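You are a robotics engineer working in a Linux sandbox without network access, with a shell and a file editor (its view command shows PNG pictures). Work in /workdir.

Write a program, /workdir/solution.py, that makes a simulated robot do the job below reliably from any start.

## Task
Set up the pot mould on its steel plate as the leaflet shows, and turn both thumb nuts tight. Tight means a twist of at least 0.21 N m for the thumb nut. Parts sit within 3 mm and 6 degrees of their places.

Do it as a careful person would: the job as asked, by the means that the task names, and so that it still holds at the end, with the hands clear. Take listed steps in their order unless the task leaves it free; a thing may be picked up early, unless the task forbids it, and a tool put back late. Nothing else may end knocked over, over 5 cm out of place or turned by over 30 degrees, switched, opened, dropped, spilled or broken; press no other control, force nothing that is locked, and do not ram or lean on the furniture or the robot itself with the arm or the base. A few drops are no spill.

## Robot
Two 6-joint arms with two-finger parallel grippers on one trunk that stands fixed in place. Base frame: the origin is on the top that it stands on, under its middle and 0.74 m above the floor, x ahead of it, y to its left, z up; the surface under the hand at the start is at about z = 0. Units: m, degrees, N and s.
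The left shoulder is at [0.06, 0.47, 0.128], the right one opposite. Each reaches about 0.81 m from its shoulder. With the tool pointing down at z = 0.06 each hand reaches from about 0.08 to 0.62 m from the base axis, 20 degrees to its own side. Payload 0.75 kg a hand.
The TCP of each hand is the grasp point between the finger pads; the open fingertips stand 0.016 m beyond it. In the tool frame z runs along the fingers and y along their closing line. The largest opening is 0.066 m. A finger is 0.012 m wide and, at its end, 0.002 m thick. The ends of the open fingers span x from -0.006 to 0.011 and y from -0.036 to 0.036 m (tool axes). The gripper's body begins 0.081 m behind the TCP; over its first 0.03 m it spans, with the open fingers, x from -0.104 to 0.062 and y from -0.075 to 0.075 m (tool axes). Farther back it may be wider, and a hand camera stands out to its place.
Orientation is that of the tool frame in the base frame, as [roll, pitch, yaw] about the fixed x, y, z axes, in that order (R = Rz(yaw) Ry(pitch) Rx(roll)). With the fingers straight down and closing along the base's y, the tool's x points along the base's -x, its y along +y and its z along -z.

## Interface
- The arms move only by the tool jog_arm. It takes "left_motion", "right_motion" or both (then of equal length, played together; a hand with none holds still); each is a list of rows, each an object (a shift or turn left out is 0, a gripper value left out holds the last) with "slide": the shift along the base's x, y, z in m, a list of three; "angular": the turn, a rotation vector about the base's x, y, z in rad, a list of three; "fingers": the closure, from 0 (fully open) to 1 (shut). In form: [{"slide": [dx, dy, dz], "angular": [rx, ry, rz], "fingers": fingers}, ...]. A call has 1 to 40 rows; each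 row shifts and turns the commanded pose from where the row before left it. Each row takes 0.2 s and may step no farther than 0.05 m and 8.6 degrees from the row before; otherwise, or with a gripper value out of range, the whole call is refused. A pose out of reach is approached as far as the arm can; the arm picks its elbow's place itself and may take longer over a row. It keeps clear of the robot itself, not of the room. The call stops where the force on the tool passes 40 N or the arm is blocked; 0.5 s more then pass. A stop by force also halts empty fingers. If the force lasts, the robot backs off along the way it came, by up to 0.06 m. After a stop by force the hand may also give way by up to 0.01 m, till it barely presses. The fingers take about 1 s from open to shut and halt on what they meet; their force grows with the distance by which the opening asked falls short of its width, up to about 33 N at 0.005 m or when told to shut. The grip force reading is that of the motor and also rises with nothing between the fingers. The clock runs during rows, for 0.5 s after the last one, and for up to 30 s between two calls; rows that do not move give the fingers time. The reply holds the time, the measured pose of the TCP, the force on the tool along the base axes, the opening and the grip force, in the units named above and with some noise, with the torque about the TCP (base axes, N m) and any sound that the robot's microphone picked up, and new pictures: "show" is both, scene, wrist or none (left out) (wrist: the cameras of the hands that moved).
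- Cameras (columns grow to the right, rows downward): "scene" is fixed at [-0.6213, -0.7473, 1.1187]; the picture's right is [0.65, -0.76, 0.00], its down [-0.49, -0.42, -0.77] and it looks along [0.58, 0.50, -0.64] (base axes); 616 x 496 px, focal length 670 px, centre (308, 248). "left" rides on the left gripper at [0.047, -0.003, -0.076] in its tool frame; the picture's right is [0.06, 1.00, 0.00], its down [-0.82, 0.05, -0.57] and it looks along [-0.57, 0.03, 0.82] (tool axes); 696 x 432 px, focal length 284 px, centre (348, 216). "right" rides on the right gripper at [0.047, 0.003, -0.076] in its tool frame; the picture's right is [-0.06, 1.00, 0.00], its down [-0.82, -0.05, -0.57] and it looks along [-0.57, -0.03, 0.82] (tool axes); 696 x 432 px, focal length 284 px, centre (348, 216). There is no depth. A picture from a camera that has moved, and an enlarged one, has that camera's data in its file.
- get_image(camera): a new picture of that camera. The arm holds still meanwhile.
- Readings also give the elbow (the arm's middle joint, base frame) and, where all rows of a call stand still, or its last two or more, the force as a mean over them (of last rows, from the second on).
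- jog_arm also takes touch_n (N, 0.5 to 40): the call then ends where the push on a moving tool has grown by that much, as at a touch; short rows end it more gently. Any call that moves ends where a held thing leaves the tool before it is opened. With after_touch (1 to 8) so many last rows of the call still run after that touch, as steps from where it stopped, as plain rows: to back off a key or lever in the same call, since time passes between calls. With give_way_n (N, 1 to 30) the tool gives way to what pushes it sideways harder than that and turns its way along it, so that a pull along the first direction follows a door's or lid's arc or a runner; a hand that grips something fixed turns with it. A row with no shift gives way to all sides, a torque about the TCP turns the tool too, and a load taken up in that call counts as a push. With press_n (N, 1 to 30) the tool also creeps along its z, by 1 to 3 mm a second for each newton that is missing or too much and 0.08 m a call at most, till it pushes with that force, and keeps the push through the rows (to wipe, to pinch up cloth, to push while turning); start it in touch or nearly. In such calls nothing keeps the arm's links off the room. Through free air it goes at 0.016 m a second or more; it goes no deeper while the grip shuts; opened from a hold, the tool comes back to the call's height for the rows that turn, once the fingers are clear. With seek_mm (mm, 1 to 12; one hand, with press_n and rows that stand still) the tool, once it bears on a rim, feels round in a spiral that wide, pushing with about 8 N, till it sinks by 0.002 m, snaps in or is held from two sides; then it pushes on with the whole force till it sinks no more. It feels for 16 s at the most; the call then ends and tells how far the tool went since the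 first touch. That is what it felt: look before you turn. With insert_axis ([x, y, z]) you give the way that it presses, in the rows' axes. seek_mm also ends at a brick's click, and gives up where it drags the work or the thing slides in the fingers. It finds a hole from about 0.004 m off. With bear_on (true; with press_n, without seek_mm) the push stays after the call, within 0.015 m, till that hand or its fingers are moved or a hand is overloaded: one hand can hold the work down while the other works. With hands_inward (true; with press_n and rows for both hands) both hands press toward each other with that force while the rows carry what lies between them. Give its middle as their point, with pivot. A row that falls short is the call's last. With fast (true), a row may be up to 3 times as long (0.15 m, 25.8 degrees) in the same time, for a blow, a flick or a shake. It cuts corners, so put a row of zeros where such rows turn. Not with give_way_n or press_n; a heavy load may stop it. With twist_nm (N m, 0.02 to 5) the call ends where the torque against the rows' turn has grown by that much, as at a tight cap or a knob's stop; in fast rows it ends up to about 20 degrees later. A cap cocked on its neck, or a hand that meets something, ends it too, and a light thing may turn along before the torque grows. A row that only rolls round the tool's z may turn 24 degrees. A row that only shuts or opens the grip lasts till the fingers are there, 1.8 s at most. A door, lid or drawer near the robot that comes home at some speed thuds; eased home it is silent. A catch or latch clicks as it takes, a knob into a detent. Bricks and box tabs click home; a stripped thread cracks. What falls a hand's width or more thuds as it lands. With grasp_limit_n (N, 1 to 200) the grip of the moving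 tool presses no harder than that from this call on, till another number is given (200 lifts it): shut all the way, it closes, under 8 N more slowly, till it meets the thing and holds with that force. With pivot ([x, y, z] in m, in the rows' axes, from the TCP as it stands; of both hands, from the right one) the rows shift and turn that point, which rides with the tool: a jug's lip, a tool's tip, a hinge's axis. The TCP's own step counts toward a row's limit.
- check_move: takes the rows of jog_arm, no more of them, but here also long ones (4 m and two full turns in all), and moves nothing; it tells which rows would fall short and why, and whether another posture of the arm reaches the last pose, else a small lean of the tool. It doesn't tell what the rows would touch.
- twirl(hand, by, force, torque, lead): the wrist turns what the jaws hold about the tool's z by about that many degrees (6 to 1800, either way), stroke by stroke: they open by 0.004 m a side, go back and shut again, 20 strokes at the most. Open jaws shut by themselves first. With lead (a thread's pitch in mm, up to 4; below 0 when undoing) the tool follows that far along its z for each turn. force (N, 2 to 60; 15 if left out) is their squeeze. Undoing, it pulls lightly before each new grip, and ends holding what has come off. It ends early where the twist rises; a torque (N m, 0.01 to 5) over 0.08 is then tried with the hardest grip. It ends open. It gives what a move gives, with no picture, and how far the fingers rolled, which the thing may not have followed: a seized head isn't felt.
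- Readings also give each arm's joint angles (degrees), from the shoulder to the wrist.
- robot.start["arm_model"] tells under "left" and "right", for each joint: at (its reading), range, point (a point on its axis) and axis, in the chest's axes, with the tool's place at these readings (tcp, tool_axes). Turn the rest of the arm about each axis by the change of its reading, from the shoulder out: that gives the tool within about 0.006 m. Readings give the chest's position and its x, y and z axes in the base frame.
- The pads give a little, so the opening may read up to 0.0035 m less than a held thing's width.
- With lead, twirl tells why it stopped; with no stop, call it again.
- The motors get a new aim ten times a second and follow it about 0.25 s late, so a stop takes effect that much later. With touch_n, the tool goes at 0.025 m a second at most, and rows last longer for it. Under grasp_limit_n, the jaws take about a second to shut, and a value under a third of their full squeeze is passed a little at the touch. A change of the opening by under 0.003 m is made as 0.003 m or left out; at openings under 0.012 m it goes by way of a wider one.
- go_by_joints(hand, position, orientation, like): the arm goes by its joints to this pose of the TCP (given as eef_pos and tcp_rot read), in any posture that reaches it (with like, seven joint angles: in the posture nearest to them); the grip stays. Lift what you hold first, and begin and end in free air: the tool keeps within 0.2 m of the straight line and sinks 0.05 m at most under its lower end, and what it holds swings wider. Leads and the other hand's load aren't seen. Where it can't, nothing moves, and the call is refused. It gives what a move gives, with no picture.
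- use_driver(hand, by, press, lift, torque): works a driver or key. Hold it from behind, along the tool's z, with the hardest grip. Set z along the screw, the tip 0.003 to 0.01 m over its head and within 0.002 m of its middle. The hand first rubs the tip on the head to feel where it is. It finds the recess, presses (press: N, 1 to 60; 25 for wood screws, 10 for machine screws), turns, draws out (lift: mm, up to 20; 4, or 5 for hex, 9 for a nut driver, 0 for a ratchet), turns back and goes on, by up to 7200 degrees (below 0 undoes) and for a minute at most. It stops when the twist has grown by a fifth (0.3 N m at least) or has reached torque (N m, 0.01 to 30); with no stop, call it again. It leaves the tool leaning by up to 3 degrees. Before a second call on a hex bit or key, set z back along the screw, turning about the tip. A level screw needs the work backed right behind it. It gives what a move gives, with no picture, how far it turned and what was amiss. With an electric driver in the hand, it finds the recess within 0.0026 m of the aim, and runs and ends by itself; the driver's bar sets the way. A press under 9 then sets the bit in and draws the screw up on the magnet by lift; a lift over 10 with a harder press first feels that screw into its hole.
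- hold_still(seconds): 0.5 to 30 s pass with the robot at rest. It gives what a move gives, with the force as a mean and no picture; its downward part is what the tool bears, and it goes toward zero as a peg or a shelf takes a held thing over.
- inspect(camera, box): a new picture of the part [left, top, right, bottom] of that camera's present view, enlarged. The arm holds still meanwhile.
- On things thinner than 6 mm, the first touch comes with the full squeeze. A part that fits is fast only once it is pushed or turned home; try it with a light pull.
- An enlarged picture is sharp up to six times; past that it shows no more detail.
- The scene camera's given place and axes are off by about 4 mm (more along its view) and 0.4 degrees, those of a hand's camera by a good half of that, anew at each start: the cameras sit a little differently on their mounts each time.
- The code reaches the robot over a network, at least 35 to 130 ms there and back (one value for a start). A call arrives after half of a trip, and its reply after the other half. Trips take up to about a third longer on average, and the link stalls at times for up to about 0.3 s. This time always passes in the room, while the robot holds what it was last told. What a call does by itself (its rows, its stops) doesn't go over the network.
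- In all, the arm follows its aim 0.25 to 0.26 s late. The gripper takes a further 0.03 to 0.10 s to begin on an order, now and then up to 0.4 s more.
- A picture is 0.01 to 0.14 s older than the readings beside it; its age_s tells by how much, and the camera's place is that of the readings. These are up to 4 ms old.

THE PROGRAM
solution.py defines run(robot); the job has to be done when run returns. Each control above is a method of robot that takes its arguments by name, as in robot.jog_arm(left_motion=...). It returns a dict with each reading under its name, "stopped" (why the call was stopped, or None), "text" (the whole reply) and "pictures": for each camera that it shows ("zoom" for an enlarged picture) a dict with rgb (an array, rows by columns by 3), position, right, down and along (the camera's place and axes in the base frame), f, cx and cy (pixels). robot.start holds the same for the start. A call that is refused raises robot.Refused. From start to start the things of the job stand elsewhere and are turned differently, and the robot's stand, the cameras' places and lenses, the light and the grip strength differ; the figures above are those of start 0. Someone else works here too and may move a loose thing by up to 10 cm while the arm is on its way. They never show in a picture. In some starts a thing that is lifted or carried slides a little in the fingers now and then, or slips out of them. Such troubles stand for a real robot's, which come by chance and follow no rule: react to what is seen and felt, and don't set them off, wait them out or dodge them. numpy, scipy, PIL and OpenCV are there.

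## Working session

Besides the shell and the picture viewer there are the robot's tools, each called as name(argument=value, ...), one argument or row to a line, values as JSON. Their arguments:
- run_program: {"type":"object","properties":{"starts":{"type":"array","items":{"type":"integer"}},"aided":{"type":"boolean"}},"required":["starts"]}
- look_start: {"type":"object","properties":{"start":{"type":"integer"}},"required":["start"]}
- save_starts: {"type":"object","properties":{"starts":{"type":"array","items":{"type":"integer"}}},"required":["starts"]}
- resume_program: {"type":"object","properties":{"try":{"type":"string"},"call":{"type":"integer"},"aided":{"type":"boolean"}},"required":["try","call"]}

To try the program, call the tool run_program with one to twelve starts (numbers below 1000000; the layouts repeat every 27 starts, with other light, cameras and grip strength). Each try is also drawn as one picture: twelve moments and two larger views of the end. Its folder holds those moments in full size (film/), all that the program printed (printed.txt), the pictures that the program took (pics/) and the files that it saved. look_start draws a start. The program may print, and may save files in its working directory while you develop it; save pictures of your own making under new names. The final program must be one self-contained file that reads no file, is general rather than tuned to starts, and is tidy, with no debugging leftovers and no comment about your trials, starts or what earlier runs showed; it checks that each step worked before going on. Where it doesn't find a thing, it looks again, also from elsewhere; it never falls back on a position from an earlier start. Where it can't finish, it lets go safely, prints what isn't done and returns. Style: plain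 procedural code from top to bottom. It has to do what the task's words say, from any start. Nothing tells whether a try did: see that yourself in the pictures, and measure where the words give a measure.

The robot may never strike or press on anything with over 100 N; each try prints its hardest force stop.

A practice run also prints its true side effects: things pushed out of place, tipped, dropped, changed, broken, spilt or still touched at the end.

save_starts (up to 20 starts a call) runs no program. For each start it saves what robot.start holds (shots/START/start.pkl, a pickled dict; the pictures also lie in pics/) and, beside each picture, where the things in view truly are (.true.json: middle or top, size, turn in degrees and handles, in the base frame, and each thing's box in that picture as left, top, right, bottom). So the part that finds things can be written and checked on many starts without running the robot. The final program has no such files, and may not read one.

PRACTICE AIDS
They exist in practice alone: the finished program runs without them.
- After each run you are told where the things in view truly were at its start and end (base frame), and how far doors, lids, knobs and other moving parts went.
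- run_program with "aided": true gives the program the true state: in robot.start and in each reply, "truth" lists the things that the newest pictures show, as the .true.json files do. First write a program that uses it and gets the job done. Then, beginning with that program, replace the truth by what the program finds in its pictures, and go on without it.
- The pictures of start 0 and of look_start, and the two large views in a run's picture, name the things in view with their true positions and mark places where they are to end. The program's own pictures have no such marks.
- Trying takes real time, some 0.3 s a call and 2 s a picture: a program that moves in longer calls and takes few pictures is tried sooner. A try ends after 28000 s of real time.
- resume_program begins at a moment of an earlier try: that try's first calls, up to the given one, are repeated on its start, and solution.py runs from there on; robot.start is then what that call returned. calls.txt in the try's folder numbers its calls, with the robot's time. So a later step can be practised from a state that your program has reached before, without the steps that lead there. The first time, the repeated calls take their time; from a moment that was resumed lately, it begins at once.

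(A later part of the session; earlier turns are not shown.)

```bash
cd /workdir && awk -F'[][]' '{t=$2+0} t>=440&&t<=720' runs/063_start173/log.txt | grep -E "PLAN|SETBACK|RESULT|CLOSE|MOVED|dip|held at|line up|gripped|SURVEY| look " | sed -E 's/k[0-9]+ //g; s/ +/ /g' | cut -c1-130
```

```text
[450] gripped 0.0074 -0.4 0.5 -1.6 / -0.2 0.1 0.1
[474] line up -0.2 -0.3 -1.3 / 0.3 -0.3 -0.1 miss 0.74
[479] dip collar [4.9 4.5 4.6 4.2] -0.7 -0.5 28.0 / 0.1 -0.1 0.0
[489] RESULT collar True False 0.2 2.5 -1.2 / 2.4 -0.7 -0.2 
[489] PLAN collar right transfer tilt 0 cost 10.3 grip [ 0. -73. 13.] [0.276 0.008 0.038] [ 0.24 -0.24 0. ] [0. 0. 1.]
[518] look collar 0.2 -2.5 0.4 / 0.2 0.5 -2.0 hand 0.2 -0.0 -4.2 / -0.3 -0.7 0.0 0.71 240.0
[532] gripped 0.0238 -1.4 -0.2 -2.0 / 0.0 0.2 0.2
[546] SETBACK the collar has slid too far in the fingers
[554] PLAN set down collar [ 0.089 -0.241 0.026] [-0.03 -0.3 0.95]
[579] line up -0.7 1.0 -0.8 / -0.2 -0.0 -0.0 miss 1.12
[584] held at -0.3 3.0 -4.1 / 1.9 -0.0 -0.0
[592] RESULT collar False False -0.1 3.8 0.3 / -1.1 -0.7 1.1 
[631] SURVEY 2 collar 87.8 -243.6 11.7 / 67.7 166.6 -0.5
[664] CLOSE collar 0.85 [ 87. -243. 6.] [-0. -0. -1.] 
[664] PLAN collar right seated tilt 0 cost 0.1 grip [-83. 0. 12.] [ 0.087 -0.243 0. ] [0.273 0.008 0.04 ] [-0. 0. 1.]
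[677] look collar -0.2 0.6 0.0 / -0.0 0.1 0.1 hand -0.0 0.1 -0.7 / 0.0 -0.2 -0.0 0.85 306.0
[690] gripped 0.0074 -1.0 -0.5 -0.8 / -0.1 0.1 0.2
[707] line up -0.2 0.1 1.4 / 0.1 -0.2 -0.2 miss 0.76
[712] dip collar [5.9 5.9 5.7 5.7] 0.4 0.5 26.7 / 0.0 -0.1 -0.2
```

```bash
cd /workdir && ls && wc -l src/*.py && cat build.sh && cat src/find.py
```

```text
__pycache__
between.sh
build.sh
caldims.py
cols.pkl
cols2.pkl
cols3.pkl
dims.pkl
dv.py
ed.py
ev.sh
hands.pkl
lg.sh
lint.py
mont.py
o1.txt
o2.txt
old.py
pics
poses.pkl
runs
shots
sol_035.py
sol_059.py
solution.py
src
src_bak1
src_bak2
src_bak3
src_bak4
src_bak5
src_bak6
src_bak7
src_bak8
src_bak9
start0
sum.sh
t1.py
t10.py
t11.py
t12.py
t13.py
t14.py
t15.py
t16.py
t17.py
t18.py
t19.py
t2.py
t20.py
t21.py
t22.py
t23.py
t24.py
t25.py
t26.py
t27.py
t28.py
t29.py
t3.py
t30.py
t31.py
t32.py
t33.py
t34.py
t35.py
t36.py
t37.py
t38.py
t39.py
t4.py
t40.py
t41.py
t42.py
t43.py
t44.py
t45.py
t46.py
t47.py
t48.py
t49.py
t5.py
t50.py
t51.py
t52.py
t53.py
t54.py
t6.py
t7.py
t8.py
t9.py
tw.py
v
    19 src/aid.py
   200 src/arm.py
    55 src/dev.py
    34 src/dev0.py
    19 src/e1.py
    27 src/e10.py
    20 src/e11.py
    21 src/e12.py
    31 src/e13.py
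    26 src/e14.py
     2 src/e15.py
    15 src/e16.py
    17 src/e17.py
     7 src/e18.py
     6 src/e19.py
    17 src/e2.py
     4 src/e20.py
    16 src/e21.py
    27 src/e22.py
    31 src/e3.py
    22 src/e4.py
    32 src/e5.py
     6 src/e6.py
    33 src/e7.py
    21 src/e8.py
     9 src/e9.py
   284 src/find.py
   208 src/fit.py
   141 src/geom.py
    18 src/head.py
   584 src/job.py
    36 src/kin.py
   196 src/plan.py
   171 src/room.py
   262 src/see.py
    94 src/shapes.py
   167 src/survey.py
  2878 total
#!/bin/bash
# build.sh dev|final|eN [runs/NNN_startS call]
cd /workdir/src
ALL="head.py geom.py fit.py shapes.py kin.py arm.py room.py plan.py see.py find.py survey.py job.py"
case $1 in
 dev) cat $ALL dev.py > ../solution.py;;
 final) python3 - $ALL > ../solution.py <<'P'
import sys
print("\n\n\n".join("".join(l for l in open(f) if not l.rstrip().endswith("#DEV")).strip("\n") for f in sys.argv[1:]))
P
 ;;
 *) cat $ALL dev.py $1.py > ../solution.py;;
esac
[ -n "$2" ] && echo "RESUME=('$2',$3)" >> ../solution.py
python3 -m py_compile ../solution.py
# ---------------------------------------------------------------- finding things by colour and outline
# A colour is log(red / green), log(blue / green) and log(green), each less that of the table.

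COLOURS = {
    "table": ((-0.03, -0.05, -0.15), (0.03, 0.05, 0.15)),
    "leaflet": ((-0.17, 0.07, -1.3), (-0.01, 0.32, 0.8)),
    "plate": ((-0.18, 0.17, -0.7), (-0.07, 0.33, -0.15)),
    "collar": ((0.33, -0.16, -1.7), (0.95, 0.25, -0.35)),
    "core": ((0.17, -0.6, -1.3), (0.65, -0.12, 0.05)),
    "end wall": ((-0.8, 0.31, -1.3), (-0.14, 0.9, 0.15)),
    "bar": ((0.095, -0.27, -1.5), (0.3, 0.07, -0.33)),
    "holder": ((0.05, -0.24, -1.0), (0.18, -0.08, 0.14)),
    "long wall": ((-0.14, 0.07, -0.22), (-0.02, 0.26, 0.5)),
    "pin": ((-0.06, -1.4, -0.7), (0.2, -0.35, 0.45)),
    "nut": ((-0.16, -0.03, -1.7), (0.05, 0.31, -0.5)),
}
EITHER_WAY_UP = ("end wall", "collar", "bar")
RANDOM = np.random.default_rng(1)


def points_at(view, pixels, height):
    """Where the rays through these pixels come down to this height, or are 3 m long."""
    T = world(view["camera"])
    rays = np.c_[(pixels - view["centre"]) / view["f"], np.ones(len(pixels))] @ T[:3, :3].T
    return T[:3, 3] + rays * np.minimum((T[2, 3] - height) / np.maximum(-rays[:, 2], 1e-6), 3)[:, None]


def ground_in(view):
    """Where the rays through every fourth pixel meet the table's plane."""
    columns, rows = view["size"] // 4
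    return points_at(view, (np.mgrid[:columns, :rows].T.reshape(-1, 2) + 0.5) * view["size"] / (columns, rows) - 0.5, 0)


def full_mask(view, coarse, margin=0):
    small = np.uint8(coarse).reshape(view["size"][::-1] // 4)
    mask = cv2.resize(small, tuple(view["size"]), interpolation=cv2.INTER_NEAREST)
    return cv2.dilate(mask, np.ones((2 * margin + 1,) * 2, np.uint8)) > 0


def covered_by(view, bodies, margin):
    """The mask of the pixels that show these bodies, or lie within the margin of them."""
    return full_mask(view, hidden(world(view["camera"])[:3, 3], ground_in(view), bodies), margin)


def within_cell(points):
    return (points[:, 0] > -0.25) & (points[:, 0] < CELL["back limit"]) & (abs(points[:, 1]) < SIDE_WALL)


def colours_in(view):
    """Each pixel's colour, in thousandths, against that of the table nearby."""
    if "colours" not in view:
        red, green, blue = cv2.split(np.log(cv2.GaussianBlur(np.float32(view["rgb"]), (0, 0), 0.8) + 12))
        colour, ground = cv2.merge([red - green, blue - green, green]), ground_in(view)
        view["screened"], view["table"] = covered_by(view, view["robot"], 4), full_mask(view, within_cell(ground))
        small, usable = colour[::4, ::4], (view["table"] & ~view["screened"])[::4, ::4]
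        usable &= ~covered_by(view, standing()[1:], 0)[::4, ::4]
        warm = small[usable & (abs(small - (0.1, -0.28, 5.1)) < (0.2, 0.22, 0.9)).all(2)]
        warm = warm[warm[:, 1] <= np.percentile(warm[:, 1], 70)] if len(warm) > 50 else [(0.13, -0.3, 5.1)]
        table = np.median(warm, 0)
        for tolerance, blur in (((0.045, 0.075, 0.6), 25), ((0.035, 0.06, 0.3), 9)):
            wood = np.float32((abs(small - table) < tolerance).all(2) & usable)[..., None]
            share = cv2.GaussianBlur(wood, (0, 0), blur)[..., None]
            table = (cv2.GaussianBlur(small * wood, (0, 0), blur) + 0.01 * table) / (share + 0.01)
        view["colours"] = np.int16(1000 * (colour - cv2.resize(np.float32(table), tuple(view["size"]))))
    return view["colours"]


def has_colour(view, kind):
    low, high = (tuple(int(1000 * value) for value in corner) for corner in COLOURS[kind])
    return (cv2.inRange(colours_in(view), low, high) > 0) & ~view["screened"]


def outlined(view, mask):
    """The patches of the mask that are mostly bounded by edges, as a thing is and a glare on the table isn't."""
    count, patches = cv2.connectedComponents(np.uint8(mask))
    rim = mask & (cv2.erode(np.uint8(mask), np.ones((3, 3), np.uint8)) == 0)
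    sharp = np.bincount(patches[rim], (edge_field(view, 2).max(0)[rim] > 90) - 0.45, count) > 0
    return mask & sharp[patches]


def colour_fit(view, kind):
    """For each pixel 1 if it has this kind's colour, -1 if it has the table's, and else a little under 0.

    A view in which the table is washed out tells nothing about the white walls."""
    own, table = has_colour(view, kind), has_colour(view, "table")
    if kind == "long wall":
        in_sight = view["table"] & ~view["screened"]
        if (in_sight & (view["rgb"][..., 1] > 245)).sum() > 0.5 * in_sight.sum():
            return np.zeros(own.shape, np.float32)
        own = outlined(view, own)
    return np.float32(1.15) * own - np.float32(0.85) * (table & ~own) - np.float32(0.15) * ~view["screened"]


def colour_map(view, thing, on_others):
    """The colour's fit where no other thing accounts for it. With on_others the thing may lie on those of other colours."""
    match, others = colour_fit(view, thing["kind"]), standing(thing)[1:]
    alike = [other for other in others if not on_others or other["kind"] == thing["kind"]]
    alike += [node(pose((x, 0, 0)) @ other["T"], other["shape"])
              for other in others if other["kind"] == "leaflet" for x in (0, -0.012)]
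    match = np.where(covered_by(view, others, 1), np.maximum(match, 0), match) if on_others else match
    return match * (view["table"] & ~covered_by(view, alike, 2))


def colour_scores(views, maps, shape, poses):
    """For each pose the area of the thing's colour that it covers, less a share of that round it, and its area in view."""
    scores, areas = np.zeros(len(poses)), np.zeros(len(poses))
    skin, faces, count = shape["skin"], shape["faces"], len(shape["skin"])
    points = np.float32(np.c_[np.r_[skin, skin + 0.5 * (skin - skin.mean(0))], np.ones(2 * count)].T)
    # The white walls show their colour best where they face up. Their sides take on that of the table.
    upward = poses[:, 2, :3] @ faces.T > 0.5 * np.linalg.norm(faces, axis=1)
    lit = np.where(upward, 1, 0.2) if shape is SHAPES["long wall"] else 1
    for view, match in zip(views, maps):
        seen = inv(world(view["camera"]))[:3] @ poses
        eyes = -(seen[:, None, :, 3] @ seen[:, :, :3])[:, 0]
        facing = np.maximum(eyes @ faces.T - (faces * skin).sum(1), 0) / np.linalg.norm(eyes - skin.mean(0), axis=1)[:, None]
        facing *= lit
        x, y, z = (np.float32(seen[:, k]) @ points for k in range(3))
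        scale, (cx, cy) = np.float32(view["f"]) / np.maximum(z, 1e-3), np.float32(view["centre"])
        values = cv2.remap(match, cx + x * scale, cy + y * scale, cv2.INTER_LINEAR)
        scores += (facing * (values[:, :count] - 0.7 * np.maximum(values[:, count:], 0))).sum(1)
        areas += (facing * (values[:, :count] != 0)).sum(1)
    return scores / 0.7, areas


def on_table(poses, shape):
    """The poses, raised or lowered till the shape touches the table."""
    poses[:, 2, 3] = -(poses[:, 2, :3] @ shape["corners"].T).min(1)
    return poses


def scattered(poses, shape, sigma, count):
    """So many poses round each of these, itself the first, and none in the table."""
    d = RANDOM.normal(size=(len(poses), count, 6)) * sigma * RANDOM.integers(2, size=(len(poses), count, 6))
    d[:, 0] = 0
    poses, d, middle = np.repeat(poses, count, 0), d.reshape(-1, 6), shape["skin"].mean(0)
    centres = poses[:, :3, :3] @ middle + poses[:, :3, 3] + d[:, :3]
    poses[:, :3, :3] = turn(d[:, 3:]) @ poses[:, :3, :3]
    poses[:, :3, 3] = centres - poses[:, :3, :3] @ middle
    poses[:, 2, 3] = np.maximum(poses[:, 2, 3], on_table(poses.copy(), shape)[:, 2, 3])
    return poses


def likely_poses(views, maps, thing, fallen, around, within):
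    """A few poses round a point in which the thing best covers patches of its colour: upright, or fallen anyhow."""
    shape, seeds = thing["shape"], []
    middle = shape["skin"].mean(0)
    rests = np.array(resting_turns() if fallen else [pose()])
    for view, match in zip(views, maps):
        pixels = np.argwhere(match > 0.3)[:, ::-1]
        count = min(8 * len(pixels), (9000 if fallen else 6000) // len(views))
        if count:
            poses = rests[RANDOM.integers(len(rests), size=count)]
            poses[:, :3, :3] = turn(np.outer(RANDOM.uniform(0, 2 * np.pi, count), (0, 0, 1))) @ poses[:, :3, :3]
            offsets = (on_table(poses, shape)[:, :3, :3] @ RANDOM.choice(shape["skin"], count)[..., None])[..., 0]
            poses[:, 2, 3] += fallen * RANDOM.choice([0, 0, 0, 0.013, 0.04, 0.07, 0.09], count)
            centres = points_at(view, pixels[RANDOM.integers(len(pixels), size=count)], poses[:, 2, 3] + offsets[:, 2])
            poses[:, :3, 3] = centres - offsets
            seeds += list(poses[np.hypot(*(centres[:, :2] - around[:2]).T) < within])
    if not seeds:
        return []
    seeds, best = np.array(seeds), []
    for T in seeds[np.argsort(-colour_scores(views, maps, shape, seeds)[0])][:600]:
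        apart = [np.linalg.norm(carry(T, middle) - carry(other, middle)) > 0.8 * shape["radius"] for other in best]
        if len(best) < 12 and apart.count(False) < (4 if fallen else 2):
            best.append(T)
    best = np.array(best)
    for scale in 0.72 ** np.arange(11):
        sigma = scale * np.r_[0.3 * shape["radius"] * np.array([1, 1, 0.5 * fallen]), 0.25 * fallen, 0.25 * fallen, 0.3]
        poses = scattered(best, shape, sigma, 60)
        scores = colour_scores(views, maps, shape, poses)[0].reshape(len(best), 60)
        best = poses[np.arange(len(best)) * 60 + scores.argmax(1)]
    scores, areas = colour_scores(views, maps, shape, best)
    log("   likely", thing["kind"], (scores * 1e4).round(1), (scores / (areas + 1e-9)).round(2))  #DEV
    return [best[k] for k in np.argsort(-scores) if scores[k] > max(0.12 * areas[k], 0.25 * scores.max(), 1e-5)]


def resting_turns():
    return [spin("x", angle) for angle in (0, 90, 180, 270)] + [spin("y", angle) for angle in (90, 270)]


def half_turn(shape, axis):
    """The pose that turns the shape half round about its middle."""
    middle = shape["middle"] * (0, 0, 1)
    return pose(middle) @ spin(axis, 180) @ pose(-middle)


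def look_alikes(thing):
    """The poses in which the thing shows about the same patch of colour. No long wall lands on its top edge."""
    kind, T, shape = thing["kind"], thing["T"], thing["shape"]
    if kind == "pin" and thing["fell"]:
        head = shape["skin"].mean(0)
        turns = [pose()] + [spin("z", yaw) @ spin("y", 85) for yaw in range(0, 360, 12)]
        return [T] + [pose(carry(T, head)) @ other @ pose(-head) for other in turns]
    turns = [spin("z", yaw) for yaw in {"long wall": (0, 180), "nut": (0, 15, 30)}.get(kind, (0,))]
    if thing["fell"] and kind not in EITHER_WAY_UP:
        turns += [half_turn(shape, "x") @ other for other in turns]
    return [T @ other for other in turns if kind != "long wall" or not thing["fell"] or (T @ other)[2, 2] > -0.9]


def fit_thing(views, thing, reach, camera_doubt):
    """Fit the thing's outline from about reach mm off. Gives the share of it that was matched and the number of points."""
    bodies, views = standing()[1:], [dict(view, camera=node(world(view["camera"]))) for view in views]
    turns = ranged(1, 1 / 3) * min(12, np.degrees(reach * MM / thing["shape"]["radius"]))
    search_near(views, thing, ranged(reach, min(reach / 4, 4)), turns, bodies)
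    doubt = spread(reach, 6) if thing["fell"] else spread((reach, reach, 0.1), (0.05, 0.05, 5))
    free = [(thing, thing["T"], doubt)] + [(view["camera"], view["camera"]["T"], camera_doubt) for view in views]
    _, share, count = fit(views, [thing], bodies, free, [r for r in (12, 8, 5, 3, 2, 1.3) if r <= 0.7 * reach + 1])
    return share[0], count[0]


def guesses_for(thing, views, maps, last, within):
    """Up to seven unlike poses to try for the thing, within this distance of its last pose if it had one."""
    shape = thing["shape"]
    area = (np.zeros(3), np.inf) if last is None else (carry(last, shape["middle"]), shape["radius"] + within)
    poses, guesses = likely_poses(views, maps, thing, False, *area), []
    if thing["fell"]:
        poses = [last] * (last is not None) + poses[:1] + likely_poses(views, maps, thing, True, *area)
    for T in poses:
        if all(np.linalg.norm(gap(T, other) * (1, 1, 1, 0.03, 0.03, 0.03)) > 0.004 for other in guesses):
            guesses.append(T)
    return guesses[:7]


def best_fitting(thing, guesses, views, maps, roughly):
    """The pose near one of the guesses in which the thing best fits the views' edges and colours, or None."""
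    shape, best = thing["shape"], (0, 0, None)
    for guess in guesses:
        sizes = [colour_scores([view], [match], shape, guess[None])[1][0] * view["f"]
                 / np.linalg.norm(gap(world(view["camera"]), guess)[:3]) for view, match in zip(views, maps)]
        near = [views[k] for k in np.argsort(sizes)[-4:]]
        thing["T"] = guess
        for alike in look_alikes(thing):
            thing["T"] = alike
            share, count = fit_thing(near, thing, max(6, 60 * shape["radius"] * (1 + roughly)), spread(4, 1))
            score, area = colour_scores(views, maps, shape, thing["T"][None])
            log("    try", thing["kind"], fmt(gap(pose(), thing["T"])), round(share, 2), count, (score / (area + 1e-9)).round(2))  #DEV
            if share > 0.44 + 12 / (count + 25) and score[0] > 0.05 * area[0] and share ** 4 * count > best[0]:
                best = share ** 4 * count, share, thing["T"]
        if best[1] > 0.7 and not thing["fell"]:
            break
    return best[2]


def find(thing, views, roughly=False, within=np.inf, searches=1):
    """Look for the thing in these views and note its pose. Roughly, the cameras may be some degrees off.

    Patches of its colour that turn out to be something else are left out of further searches."""
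    thing["T"] = None
    maps, refuted = [colour_map(view, thing, thing["fell"]) for view in views], []
    for _ in range(searches):
        left = [np.where(covered_by(view, refuted, 3), np.minimum(match, 0), match) for view, match in zip(views, maps)]
        guesses = guesses_for(thing, views, left, thing["last"], within)
        thing["T"] = best_fitting(thing, guesses, views, maps, roughly)
        if thing["T"] is not None:
            return True
        refuted += [node(guess, thing["shape"]) for guess in guesses]
    return False


def find_leaflet(leaflet, views):
    """Look for the leaflet, which faces the robot: first for its print, then for its outline and ruled lines."""
    face = np.array([on_board(x, up) for x in np.linspace(-190, 190, 12) for up in np.linspace(20, 280, 7)]) * MM
    beside = np.array([on_board(x, up) for x in (-245, 245) for up in np.linspace(40, 280, 7)]
                      + [on_board(x, up) for x in np.linspace(-190, 190, 12) for up in (-25, 330)]) * MM
    grid = pose_grid(flat(0.55, 0, -90), (0.55, 0, 0), ranged(300, 15), ranged(450, 15), [0], [0], [0], ranged(12, 12))
    scores = np.zeros(len(grid))
    for view in views:
        paper = np.float32(has_colour(view, "leaflet"))
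        printed = cv2.blur(np.float32(edge_field(view, 2).max(0) > 128), (15, 15))
        match = np.minimum(cv2.blur(paper, (15, 15)) / 0.3, printed / 0.25).clip(0, 1) - 0.5
        match = cv2.copyMakeBorder((match * ~view["screened"])[1:-1, 1:-1], 1, 1, 1, 1, cv2.BORDER_CONSTANT)
        scores += sample(match, project(view, carry_all(grid, face))[0]).mean(1)
        scores -= sample(np.maximum(match, 0), project(view, carry_all(grid, beside))[0]).mean(1)
    best, tried = (0, None), []
    for T in grid[np.argsort(-scores)[:60]]:
        if len(tried) < 3 and all(np.linalg.norm(gap(T, other)[:3]) > 0.04 for other in tried):
            tried.append(T)
            leaflet["T"] = T
            share, count = fit_thing(views, leaflet, 32, spread(4, 1))
            log("    leaflet", fmt(gap(pose(), T)), fmt(gap(pose(), leaflet["T"])), round(share, 2), count)  #DEV
            if share > max(0.5, best[0]) and count > 150:
                best = share, leaflet["T"]
    leaflet["T"] = best[1]
    return best[1] is not None
```

```bash
cd /workdir && cat src/survey.py && cat src/job.py
```

```text
# ---------------------------------------------------------------- getting to know the table

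KINDS = ("plate", "leaflet", "collar", "core", "end wall", "end wall", "bar", "holder", "long wall", "long wall",
         "pin", "pin", "nut", "nut")
TABLE = np.array([(x, y, z) for x in (-0.15, 0.65) for y in (-0.45, 0.55) for z in (0, 0.1)])
OVER_ALL, OVER_PARTS = 0.28, 0.12
LOOKOUTS = ((45, 90), (45, -90), (45, 0), (10, 0), (85, 0), (80, 90), (15, -90), (105, -60), (60, 45))


def first_look():
    """Find the plate and the leaflet with the hands high over everything. Gives the views."""
    plate, leaflet = THINGS[:2]
    views = []
    for arm in ARMS.values():
        drawn_in = np.where([0, 1, 1, 0, 1, 0], raised(arm, 0), arm["q"])
        move(arm, eased(arm["q"], drawn_in))
    for inward in (40, 65, 15, 85):
        arrived = [arm for arm in ARMS.values() if travel(arm, raised(arm, inward))]
        scene, shots = snapshot(snap("scene", TABLE)), [snap(arm["side"]) for arm in arrived]
        for arm, shot in zip(arrived, shots):
            fit_mount(arm, [shot])
        for view in [scene] + [snapshot(shot) for shot in shots]:
            if CELL["sightings"] or find(plate, [view], roughly=view is not scene):
                views += [view for arm, shot in zip(arrived, shots) for view in sight_plate(arm, shot, 9)]
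            if CELL["sightings"]:
                break
        views.append(scene)
        if CELL["sightings"] and find_leaflet(leaflet, views):
            CELL["back limit"], CELL["floor"] = corners_of(leaflet)[:, 0].max(), OVER_PARTS
            return views
    raise Failed("the plate and the leaflet can't be made out")


def align_scene():
    """Find how the scene camera really stands from the plate and the leaflet in its view."""
    plate, leaflet, camera = *THINGS[:2], CELL["lenses"]["scene"]["camera"]
    view, given, place = snap("scene", corners_of(plate, leaflet)), camera["T"], leaflet["T"]
    angles, bodies = ranged(1.2, 0.15), all_bodies()[1:]
    grid = pose_grid(pose(), given[:3, 3], [0], [0], [0], angles, angles, angles[::2])
    camera["T"] = inv(grid[edge_scores(view, plate, bodies, grid @ plate["T"], 2, 150)[0].argmax()]) @ given
    free = [(camera, given, spread(6, 0.5)), (leaflet, place, spread((4, 4, 0.1), (0.05, 0.05, 1)))]
    _, share, count = fit([view], [plate, leaflet], bodies, free, [8, 5, 3, 2])
    log("scene", fmt(gap(given, camera["T"])), share.round(2), count)  #DEV
    keep(view, [plate, leaflet], "scene")  #DEV
    if share[0] < 0.65 or count[0] < 100:
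        camera["T"], leaflet["T"] = given, place


def look_round(inward, roll):
    """Views of the table by both hands, from high up."""
    arrived = [arm for arm in ARMS.values() if travel(arm, raised(arm, inward, roll=roll), FULL_OPENING)]
    return [snapshot(snap(arm["side"])) for arm in arrived]


def look_down_at(point):
    """Views of the table round this point by both hands."""
    views = []
    for arm in ARMS.values():
        q = viewpoint(arm, np.array([(*point[:2], 0.02)]), 0.33, 70, outward(arm, point),
                      standing() + arm_bodies(other_arm(arm)))
        if q is not None and travel(arm, q, FULL_OPENING):
            views.append(snapshot(snap(arm["side"])))
        make_way(arm, arm_bodies(other_arm(arm)))
    return views


def come_to_rest(part):
    """Make a fallen part's pose exact where it lies level or on the table. Of like poses, take the handiest."""
    T, shape = part["T"], part["shape"]
    if part["kind"] in EITHER_WAY_UP and T[2, 2] < 0:
        T = T @ half_turn(shape, "x")
    if part["kind"] == "pin":
        T = T @ spin("z", np.degrees(np.arctan2(-T[2, 1], -T[2, 0])))
    upward = max((rest[2, :3] for rest in resting_turns()), key=lambda way: way @ T[2, :3])
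    tilt, middle = np.cross(T[:3, :3] @ upward, (0, 0, 1)), carry(T, shape["middle"])
    if np.linalg.norm(tilt) < 0.0012 / shape["radius"] + 0.015:
        T = pose(middle, turn(tilt)) @ pose(-middle) @ T
    part["T"] = on_table(T[None].copy(), shape)[0] if carry(T, shape["corners"])[:, 2].min() < 0.005 else T


def fit_all_ways(wide, close, part):
    """Fit a fallen part, which may lie anyhow, to wide and close views. Gives the matched share of its outline."""
    shape, bodies = part["shape"], standing()[1:]
    for scale in 0.72 ** np.arange(8):
        poses = scattered(part["T"][None], shape, scale * np.repeat([0.003 + 0.06 * shape["radius"], 0.14], 3), 1200)
        scores = sum(edge_scores(view, part, bodies, poses, 1 + (scale > 0.3), 150)[0] for view in wide)
        part["T"] = poses[scores.argmax()]
    share, count = fit_thing(close, part, 3, HAND_SPREAD)
    log("    close", fmt(gap(pose(), part["T"])), round(share, 2), count)  #DEV
    return share * count / (count + 40)


def look_closely(part):
    """Find out from nearby, and from several sides, how a fallen part lies. Its place is forgotten if it isn't there."""
    wide, close, results = [], [], []
    points = corners_of(part) + 0.012 * np.sign(corners_of(part) - middle_of(part))
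    for arm in ARMS.values():
        for dip, swing in ((42, 35), (55, -35)):
            q = viewpoint(arm, points, 0.17 + part["shape"]["radius"], dip, outward(arm, middle_of(part)) + swing,
                          standing() + arm_bodies(other_arm(arm)))
            if q is not None and travel(arm, q, FULL_OPENING):
                wide.append(snapshot(snap(arm["side"])))
                close.append(snapshot(snap(arm["side"], points)))
        make_way(arm, arm_bodies(other_arm(arm)))
    dump(part, wide, close)  #DEV
    if wide:
        maps = [colour_map(view, part, True) for view in wide]
        for guess in guesses_for(part, wide, maps, part["T"], 0.05) + [part["last"]] * (part["last"] is not None):
            part["T"] = guess
            for alike in look_alikes(part)[:1 if part["kind"] == "pin" else None]:
                part["T"] = alike
                results.append((fit_all_ways(wide, close, part) + 0.015 * part["T"][2, 2], part["T"]))
            if max(match for match, _ in results) > 0.75:
                break
        match, part["T"] = max(results, key=lambda result: result[0])
        log("CLOSE", part["kind"], round(match, 2), (middle_of(part) * 1e3).round(), part["T"][2, :3].round(2), spy(part, True))  #DEV
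        for view in close: keep(view, [part], "close")  #DEV
        if match < 0.57:
            part["T"] = None
            return
    come_to_rest(part)


def survey():
    """Find the things whose places aren't known, from as many lookouts as it takes: three at least for many.

    A lost thing is first looked for near its last place."""
    CELL["floor"], plate = OVER_PARTS, CELL["plate"]
    lost = [thing for thing in THINGS if thing["T"] is None]
    least = 3 if len(lost) > 8 else 1
    last_places = [carry(thing["last"], thing["shape"]["middle"]) for thing in lost[:3] if thing["last"] is not None]
    views = [view for place in last_places for view in look_down_at(place)]
    for count, (inward, roll) in enumerate(LOOKOUTS, 1):
        views += look_round(inward, roll)
        if count == 1 and least > 1:
            align_scene()
        if count % 3 == 1:
            views.append(snapshot(snap("scene", TABLE)))
        for thing in lost:
            thing["fell"] |= thing["T"] is None and thing["kind"] in GRIPS and count > least + 3
            within, searches = 0.12 + 0.01 * count ** 2, 1 + (count > least + 1)
            if thing["T"] is None and count >= least + thing["fell"] and find(thing, views, False, within, searches):
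                log("SURVEY", count, thing["kind"], fmt(gap(pose(), thing["T"])))  #DEV
                if thing is plate and plate["T"][:3, 0] @ CELL["plate axis"] < 0:
                    plate["T"] = plate["T"] @ spin("z", 180)
        if all(thing["T"] is not None for thing in lost):
            break
    else:
        raise Failed("not found: " + ", ".join(thing["kind"] for thing in lost if thing["T"] is None))
    CELL["floor"] = 0.0
    for thing in lost:
        if thing["fell"]:
            look_closely(thing)


def all_in_place(arm):
    """Whether the loose things in the hand's view still stand where they did. The places of others are forgotten."""
    view, shifts = snapshot(snap(arm["side"])), ranged(16, 4)
    for thing in standing(*THINGS[:2])[1:]:
        if thing["parent"] is None:
            poses = pose_grid(thing["T"], np.zeros(3), shifts, shifts, [0], [0], [0], [0])
            scores, areas = colour_scores([view], [colour_map(view, thing, True)], thing["shape"], poses)
            if areas.min() > 0 and (scores / areas).max() < -0.55:
                log("MOVED", thing["kind"], (scores / areas).max(), areas.mean() * 1e4)  #DEV
                keep(view, [thing], "moved")  #DEV
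                forget(thing)
    return all(thing["T"] is not None for thing in THINGS)
# ---------------------------------------------------------------- moving one part

TIPS = np.array([(-8, 0, 16), (12, 0, 16)]) * MM
# The height over the plate's foot at which each kind first meets the mould on its way down.
ENTRY = {"core": 0.022, "long wall": 0.016, "end wall": 0.072, "collar": 0.072, "bar": 0.102, "pin": 0.086, "nut": 0.102}
# How nearly (mm) each kind has to be lined up for that, along and across itself.
AIM = {"core": (1, 1), "long wall": (0.7, 0.6), "end wall": (1, 0.4), "collar": (0.8, 0.8), "bar": (0.6, 0.6),
       "pin": (0.6, 0.6), "nut": (0.6, 0.6)}


def hang(thing, parent):
    thing["T"], thing["parent"] = (pose() if parent is None else inv(world(parent))) @ world(thing), parent


def foot_of(part):
    """The corners of the part's foot, in the frame that it hangs on."""
    x, y = 0.85 * part["shape"]["corners"][:, :2].max(0)
    return carry(part["T"], [(-x, -y, 0), (-x, y, 0), (x, -y, 0), (x, y, 0)])


def post_watcher(arm, part, end, rise, postures):
    """Bring the other hand to where it sees the part's end from the side and is clear of these postures of the arm."""
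    watcher = other_arm(arm)
    low, high = part["shape"]["corners"].min(0), part["shape"]["corners"].max(0)
    points = carry(end, [(x, 0, z) for x in (low[0], 0, high[0]) for z in (rise - 0.02, rise, rise + 0.7 * high[2])])
    heading = outward(watcher, end[:3, 3])
    if high[0] > 0.03:
        askew = (heading - yaw_of(end)) % 180 - 90
        heading -= askew - np.clip(askew, -45, 45)
    planned = [body for q in postures for body in arm_bodies(arm, q)]
    for _ in range(2):
        q = viewpoint(watcher, points, 0.27, 35, heading, standing() + planned + arm_bodies(arm))
        if q is not None and travel(watcher, q):
            return
        make_way(arm, arm_bodies(watcher))
    make_way(watcher, planned)


def take(arm, part, plan):
    """Grip the part and lift it. Tells whether the hand has it."""
    grip, planned_at = plan["T"], world(part)
    go_to(arm, plan["up"][-1], FULL_OPENING)
    if not look_at_part(arm, part):
        part["failures"].append(((arm["side"], plan["number"]), planned_at))
        part["T"] = planned_at
        forget(part)
    if not all_in_place(arm):
        return False
    change = gap(planned_at, world(part))
    if np.linalg.norm(change[:3]) > 0.006 or np.linalg.norm(change[3:]) > 0.1:
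        return False
    goal = world(part) @ grip
    depth = min(corners_of(part)[:, 2].max() - carry(goal, TIPS)[:, 2].min(), 0.012 * len(plan["up"]) - 0.03)
    set_fingers(arm, plan["opening"])
    there = (slide(arm, off_part(goal, depth + 0.016), learn=1.0)
             and settle(arm, off_part(goal, depth + 0.006), TIPS, gauge(goal, 1.2, 0.7)) and dip_to(arm, goal))
    log("  at grip", there, fmt(gap(goal, arm["hand"]["T"])))  #DEV
    if there:
        set_fingers(arm, 0)
    log("  gripped", arm["opening"], fmt(gap(goal, arm["hand"]["T"])))  #DEV
    if not there or abs(arm["opening"] - plan["width"] + 0.001) > 0.004:
        part["failures"].append(((arm["side"], plan["number"]), planned_at))
        set_fingers(arm, plan["opening"])
        slide(arm, off_part(goal, 0.012 * (len(plan["up"]) - 1)))
        return False
    part["origin"] = world(part)
    hang(part, arm["hand"])
    part["T"] = nudged(inv(grip), gap(inv(grip), part["T"]) * (1, 0, 1, 0, 1, 0))
    arm["held"] = part
    slide(arm, lifted(goal, 0.015), 0.004)
    slide(arm, lifted(goal, plan["lift"]), learn=1.0)
    log("  lifted", arm["opening"], fmt(gap(lifted(goal, plan["lift"]), arm["hand"]["T"])))  #DEV
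    return True


def lower_to(arm, goal):
    """Go down to the goal, and a little beyond it, till something holds the hand up."""
    start = aimed_pose(arm)
    way = gap(start, goal)
    z, lag = start[2, 3], arm["hand"]["T"][2, 3] - start[2, 3]
    while (left := arm["hand"]["T"][2, 3] - goal[2, 3]) > -0.0015:
        z -= 0.0045
        aim = nudged(start, way * min((start[2, 3] - z) / np.clip(-way[2], 1e-4, 0.015), 1))
        aim[2, 3] = z
        went = dip_to(arm, aim)
        behind = arm["hand"]["T"][2, 3] - z
        log("   lower", f"{(z - goal[2, 3]) * 1e3:.1f} lag {lag * 1e3:.1f}", fmt(gap(aim, arm["hand"]["T"])), CELL["reply"][arm["side"] + "_wrist_force"])  #DEV
        if not went or behind - lag > (0.004 if left < 0.004 else 0.006):
            break
        lag += np.clip(behind - lag, -0.001, 0.0005)


def let_go(arm, part, opening, rise):
    hang(part, None)
    arm["held"] = None
    start = aimed_pose(arm)
    set_fingers(arm, opening)
    slide(arm, off_part(start, 0.03), 0.004)
    slide(arm, off_part(start, rise), learn=1.0)


def look_in_hand(arm, part):
    """Measure the held part, which may have slid or swung between the pads. Tells whether it was seen."""
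    by_faces = "wall" in part["kind"] and abs(part["T"][1, 1]) > 0.9
    doubt, before = spread((1, 0.05, 1), (0.003, 1, 0.1)) if by_faces else spread(2, 2), part["T"]
    droops = ranged(4 * (part["kind"] == "collar"), 2)
    for step in (1, 2.5):
        slid = pose_grid(before, PAD, ranged(8, 1) * step, [0], ranged(10, 1) * step,
                         droops * step, ranged(14, 1) * step, [0])
        if look_at_work(arm, part, (before[None], doubt), (slid, doubt)):
            return True
        part["T"] = before
    return False


def place_for(part, plan):
    """Where the part is to go, by what was last seen of the mould."""
    places = seats_for(part["kind"]) if plan["seated"] else [plan["end"]]
    return min(places, key=lambda place: np.linalg.norm(gap(place, plan["end"])))


def goal_over(arm, part, plan, height):
    """The hand's pose that holds the part this high over its place. Far from the plan, its way is checked anew."""
    place, grip = place_for(part, plan), inv(part["T"])
    change = gap(plan["end"] @ plan["T"], place @ grip)
    if np.linalg.norm(change[:3]) > 0.008 or np.linalg.norm(change[3:]) > 0.09:
        way = way_up(arm["side"], part, lifted(place, plan["fall"]), grip, arm["opening"], -0.002, 0.048)
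        log("  changed", fmt(change), bool(way))  #DEV
        watcher = arm_bodies(other_arm(arm))
< truncated lines 297-451 >
..._nut(nut, heading, tilt, NUT_SEAT + rise)) for rise in (0, NUT_RISE))
            usable = low is not None and high is not None and room_at(side, low, gripper, bodies) > 0.002
            if sweep and (not usable or abs(low - sweep[-1][1]).max() > 0.5):
                span = sweep[-1][0] - sweep[0][0]
                if span >= 50:
                    cost = (tilt / 25) ** 2 + 2 / (span // 45) + np.mean([strain(q) for _, q in sweep])
                    options.append((cost, side, tilt, sweep[0][0], sweep[-1][0]))
                sweep = []
            if usable:
                sweep.append((heading, low))
    if not options:
        raise Failed("no hand can turn the nut")
    return min(options)[1:]


def look_at_nut(arm, nut):
    guesses = pose_grid(nut["T"], nut["T"][:3, 3], [0], [0], ranged(6, 1), [0], [0], ranged(21, 3))
    if not look_at_work(arm, nut, (guesses, spread((0.05, 0.05, 2), (0.003, 0.003, 4)))):
        nut["doubted"] = nut["fell"] = True
        raise Failed("a nut isn't on its stud")


def swing_round(arm, nut, tilt, start, stop, rise=0.0, **stops):
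    """Lead the hand round the nut's axis from one heading to another, on the nut or this far over it."""
    height, shares = world(nut)[2, 3], np.linspace(0, 1, int(abs(stop - start) / 10) + 2)[1:]
    sink = THREAD_PITCH * max(start - stop, 0) / 360
    poses = [hand_on_nut(nut, start + (stop - start) * k, tilt, max(height - sink * k, NUT_SEAT) + rise) for k in shares]
    return move(arm, [joints_to(arm, T) for T in poses], 0.03 if rise else 0.012, 0.0, turning=bool(tilt or rise), **stops)


def grip_nut(arm, nut, heading, tilt):
    """Come down on the nut and grip it by two flats. Tells whether the fingers have it so."""
    goal = hand_on_nut(nut, heading, tilt, world(nut)[2, 3])
    slide(arm, lifted(goal, 0.024), learn=1.0)
    if not settle(arm, lifted(goal, 0.014), TIPS, gauge(goal, 0.8, 1)) or not dip_to(arm, goal):
        return False
    if not tilt:
        arm["way"] = np.zeros(6)
        move(arm, [joints_to(arm, goal)], learn=0.0, turning=False)
    set_fingers(arm, 0)
    log("   nut gripped", arm["opening"], fmt(gap(goal, arm["hand"]["T"])))  #DEV
    return abs(arm["opening"] - GRIPS["nut"][0]["width"] + 0.0008) < 0.0012


def twist_home(arm, nut, tilt, heading, last, running):
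    """Turn the nut in small steps while the wrist's twist grows. Gives the heading and whether it got tight.

    A tilted hand feels the twist less truly and has to feel more of it. A nut that pries the jaws apart is tight too."""
    width, twists, needed = arm["opening"], [0], NUT_TWIST + 0.007 * abs(tilt)
    while heading - 2 >= last and len(twists) < 25:
        swing_round(arm, nut, tilt, heading, heading - 2)
        heading -= 2
        twists.append(-arm["twist"] - running)
        log("   twist", round(heading), round(twists[-1], 2), arm["opening"], fmt(gap(hand_on_nut(nut, heading, tilt, world(nut)[2, 3]), arm["hand"]["T"])))  #DEV
        pried = arm["opening"] > width + 0.0005 and max(twists) > 0.75 * NUT_TWIST
        if min(twists[-2:]) > needed or pried:
            return heading, True
    return heading, False


def tighten(nut):
    """Turn the nut down its stud, stroke by stroke, till the wrist feels it tight."""
    side, tilt, last, first = plan_strokes(nut)
    log("PLAN tighten", side, tilt, last, first)  #DEV
    arm, running, near, tight, heading = ARMS[side], [0.1], False, False, first
    above = reachable(side, hand_on_nut(nut, first, tilt, NUT_SEAT + NUT_RISE))
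    sweep = [reachable(side, hand_on_nut(nut, heading, tilt, NUT_SEAT)) for heading in range(last, first + 1, 5)]
    post_watcher(arm, nut, world(nut), 0, [above] + sweep[::5] + sweep[-1:])
    go_to(arm, above, FULL_OPENING)
    for _ in range(12 + 3000 // (first - last - 25)):
        look_at_nut(arm, nut)
        height, start = world(nut)[2, 3], first - (first - yaw_of(world(nut)) - 22.5) % 45
        log("  nut at", round(height * 1e3, 1), round(yaw_of(world(nut))), spy(nut))  #DEV
        if tight and height < NUT_SEAT + 0.0012:
            nut["tight"] = True
            log("  RESULT tighten", fmt(gap(pose(), nut["T"])), spy(nut, True))  #DEV
            return
        swing_round(arm, nut, tilt, heading, start, NUT_SEAT + NUT_RISE - height)
        heading, tight = start, False
        if grip_nut(arm, nut, start, tilt):
            if near:
                heading, tight = twist_home(arm, nut, tilt, start, last, np.median(running))
                near = heading - 2 < last and -arm["twist"] > np.median(running) + 0.1
            else:
                near = not swing_round(arm, nut, tilt, start, last, twist_nm=0.15)
                running += [-arm["twist"]] * (not near)
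                heading = last + (yaw_of(arm["hand"]["T"]) - last + 10) % 360 - 10
                log("   stroke", round(start), round(heading), near, round(-arm["twist"], 2), arm["opening"], fmt(gap(hand_on_nut(nut, heading, tilt, height), arm["hand"]["T"])))  #DEV
        set_fingers(arm, FULL_OPENING)
        height = max(height - THREAD_PITCH * (start - heading) / 360, NUT_SEAT)
        nut["T"] = inv(CELL["plate"]["T"]) @ flat(*world(nut)[:2, 3], heading - 22.5, height)
        slide(arm, hand_on_nut(nut, heading, tilt, NUT_SEAT + NUT_RISE), 0.006)
    raise Failed("a nut doesn't come tight")


# ---------------------------------------------------------------- the job

ORDER = ("core", "long wall", "end wall", "collar", "bar", "pin", "nut")
SEATS = {"core": [flat(0, 0, yaw, 0.01) for yaw in (0, 180)],
         "long wall": [spin("z", yaw) @ flat(0, -0.0462, 0, 0.01) for yaw in (0, 180)],
         "collar": [flat(0, 0, yaw, 0.0395) for yaw in (0, 180)],
         "bar": [flat(0, 0, yaw, 0.072) for yaw in (0, 180)],
         "pin": [flat(x, 0, yaw, 0.0435) for x in (-0.026, 0.026) for yaw in range(0, 360, 30)],
         "nut": [flat(x, 0, yaw, 0.094) for x in (-0.108, 0.108) for yaw in range(0, 360, 45)]}


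def in_mould(kind):
    return [thing for thing in THINGS if thing["kind"] == kind and thing["parent"] is CELL["plate"]]


def groove_seats():
    """The end walls' places between the grooves of the long walls, as these stand."""
    grooves = np.array([sorted(carry(wall["T"], [(-0.066, 0.004, 0.04), (0.066, 0.004, 0.04)]).tolist())
                        for wall in in_mould("long wall")])
    return [flat(*(a + b)[:2] / 2, np.degrees(np.arctan2(*(b - a)[1::-1])) + yaw, 0.01)
            for a, b in zip(*grooves) for yaw in (0, 180)]


def seats_for(kind):
    """The free seats for this kind, in the base frame."""
    seats = groove_seats() if kind == "end wall" else SEATS[kind]
    return [CELL["plate"]["T"] @ seat for seat in seats
            if all(np.linalg.norm(gap(seat, thing["T"])[:2]) > 0.02 for thing in in_mould(kind))]


def take_seat(part):
    """Count the part to the mould if it sits in one of the free seats. Tells whether it does."""
    seats = [seat for seat in seats_for(part["kind"]) if sits_at(part, seat)]
    if seats:
        seat = min(seats, key=lambda place: np.linalg.norm(gap(place, part["T"])))
        part.update(T=seat if part["kind"] == "end wall" else levelled(part, seat), fell=False)
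        hang(part, CELL["plate"])
    return bool(seats)


def lies_on_plate(part):
    return (abs(carry(inv(CELL["plate"]["T"]) @ world(part), part["shape"]["points"])[:, :2]) < (0.13, 0.08)).all(1).any()


def move_one(parts, seats):
    """Make the next move that brings one of these parts to one of the seats or, without seats, to a free spot."""
    kind = parts[0]["kind"]
    plans = [(plan_move(part, seats), part) for part in parts]
    plans = [(plan, part) for plan, part in plans if plan]
    if not plans:
        for part in parts:
            part.update(doubted=True, failures=[], fell=part["fell"] or lies_on_plate(part))
        raise Failed(f"no hand can bring the {kind} to its seat")
    plan, part = min(plans, key=lambda pair: pair[0]["cost"])
    arm, origin = ARMS[plan["side"]], world(part)
    log("PLAN", kind, plan["side"], "seated" if plan["seated"] else "transfer", f"tilt {180 - lean_of(plan['T']):.0f} cost {plan['cost']:.1f} grip {(carry(plan['T'], PAD) * 1e3).round()}", world(part)[:3, 3].round(3), plan["end"][:3, 3].round(3), plan["end"][2, :3].round(1))  #DEV
    rise = ENTRY[kind] - plan["end"][2, 3] if plan["seated"] else 0
    post_watcher(arm, part, plan["end"], rise, [plan[way][k] for way in ("up", "down") for k in (0, -1)])
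    try:
        if take(arm, part, plan):
            put(arm, part, plan)
    except Failed:
        part["failures"].append(((plan["side"], plan["number"]), origin))
        raise


def next_step():
    """Do the next thing that the job needs. Tells whether there was one."""
    if not all(known(thing) for thing in THINGS):
        survey()
        return True
    loose = [thing for kind in ORDER for thing in THINGS if thing["kind"] == kind and thing["parent"] is None]
    due = [part for part in loose if part["kind"] == loose[0]["kind"]]
    if any(take_seat(part) for part in due):
        return True
    strays = sorted(filter(lies_on_plate, loose), key=lambda part: -middle_of(part)[2])
    slack = [nut for nut in in_mould("nut") if not nut["tight"]]
    if strays:
        move_one(strays[:1], seats_for(due[0]["kind"]) if len(strays) == 1 and strays[0]["kind"] == due[0]["kind"] else [])
    elif slack:
        tighten(slack[0])
    elif due:
        move_one(due, seats_for(due[0]["kind"]))
    return bool(slack or loose)


# ---------------------------------------------------------------- setbacks

def back_out(arm):
    """Take the hand straight up, with what it holds, over all the parts."""
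    if not arm["held"]:
        set_fingers(arm, min(max(arm["opening"], 0.012) + 0.008, FULL_OPENING))
    lowest = corners_of(*arm["fingers"].values(), *[arm["held"]] * bool(arm["held"]))[:, 2].min()
    for rise in np.arange(OVER_PARTS - lowest, 0, -0.02):
        goal = (lifted if arm["held"] else off_part)(aimed_pose(arm), rise)
        if reachable(arm["side"], goal) is not None:
            slide(arm, goal, 0.005)
            break


def set_down(arm):
    """Put what the hand holds back where it was, or on a free spot, and if need be turned as it hangs."""
    part = arm["held"]
    look_in_hand(arm, part)
    origin, grip, free = part["origin"], inv(part["T"]), min(arm["opening"] + 0.01, FULL_OPENING)
    spots = [origin] if room_between(load_balls(part["shape"], origin), standing()) > 0.005 else []
    for rest in (origin, world(part)):
        spots += [spot for group in itertools.islice(free_spots(part, [rest]), 100) for spot in group]
    for spot in spots:
        down = way_up(arm["side"], part, spot, grip, free, 0.0005, 0.048)
        if down:
            log("PLAN set down", part["kind"], spot[:3, 3].round(3), spot[2, :3].round(2))  #DEV
            post_watcher(arm, part, spot, 0, [down[0], down[-1]])
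            put(arm, part, {"T": grip, "end": spot, "down": down, "free": free, "seated": False, "fall": 0.0})
            return
    raise Failed(f"there is no room for the {part['kind']}")


def recover():
    """Free the hands, and forget the places that are in doubt. What stood on a doubted part has to be found anew as well."""
    for arm in ARMS.values():
        back_out(arm)
    for arm in ARMS.values():
        if arm["held"]:
            set_down(arm)
    for kind, later in zip(ORDER, range(1, len(ORDER))):
        if any(part["doubted"] for part in in_mould(kind)):
            for part in (part for other in ORDER[later:] for part in in_mould(other)):
                part["doubted"] = part["fell"] = True
    for thing in reversed(THINGS):
        if thing["doubted"]:
            forget(thing)


def assemble():
    """Work through the job. After a setback, go on from what is then seen."""
    setbacks, upset = 0, False
    for _ in range(120):
        checkpoint()  #DEV
        try:
            if upset:
                recover()
                upset = False
            elif not next_step():
                return
        except (Failed, CELL["robot"].Refused, ValueError) as trouble:
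            log("SETBACK", trouble if isinstance(trouble, Failed) else __import__("traceback").format_exc())  #DEV
            print("Setback:", trouble)
            setbacks, upset = setbacks + 1, True
            if setbacks > 12:
                raise
    raise Failed("the parts don't stay in their seats")


def withdraw(arm):
    """Lower what the hand still holds till it bears on something, let it go, and raise the arm."""
    part = arm["held"]
    if part:
        lower_to(arm, lifted(arm["hand"]["T"], -corners_of(part)[:, 2].min()))
        let_go(arm, part, min(arm["opening"] + 0.01, FULL_OPENING), 0.04)
    back_out(arm)
    make_way(arm, arm_bodies(other_arm(arm)))


# ---------------------------------------------------------------- from the start to the end

def begin(robot):
    start = robot.start
    THINGS[:] = [dict(node(None, SHAPES[kind]), kind=kind, last=None, fell=False, doubted=False, tight=False, failures=[])
                 for kind in KINDS]
    CELL.update({"robot": robot, "fixtures": node(pose(), FIXTURES), "plate": THINGS[0], "sightings": [],
                 "floor": OVER_ALL, "back limit": 0.9, "side limit": SIDE_WALL - 0.02})
    ARMS.update({side: new_arm(side, start) for side in SHOULDER})
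    cameras = {"scene": node(camera_pose(start["pictures"]["scene"])), **{side: ARMS[side]["camera"] for side in ARMS}}
    CELL["lenses"] = {name: make_view(start["pictures"][name], cameras[name]) for name in cameras}


def get_bearings():
    """Find the plate and the leaflet, and learn both arms' errors."""
    plate, leaflet = THINGS[:2]
    views = first_look()
    for arm in ARMS.values():
        make_way(other_arm(arm), arm_bodies(arm))
        views += calibrate(arm)
    log("calibrated", CELL["misfit"], CELL["plate"]["T"][:3, 3].round(4), yaw_of(CELL["plate"]["T"]), [np.degrees(a["errors"][:6]).round(1) for a in ARMS.values()])  #DEV
    fit_thing(views, leaflet, 24, spread(4, 1))
    CELL["back limit"], CELL["plate axis"] = corners_of(leaflet)[:, 0].max(), plate["T"][:3, 0]


def run(robot):
    begin(robot)
    try:
        get_bearings()
        assemble()
    except Exception as trouble:
        print("Stopped:", trouble)
        log("FAILED", __import__("traceback").format_exc())  #DEV
    for arm in ARMS.values():
        try:
            withdraw(arm)
        except Exception as trouble:
            log("FAILED", __import__("traceback").format_exc())  #DEV
            print(f"The {arm['side']} arm stays where it is:", trouble)
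    undone = [f"seat the {part['kind']}" for part in THINGS if part["kind"] in ORDER and part["parent"] is not CELL["plate"]]
    undone += ["tighten the nut" for part in THINGS if part["kind"] == "nut" and not part["tight"]]
    print("Not done: " + ", ".join(undone) if undone else "The mould is set up and both nuts are tight.")
```

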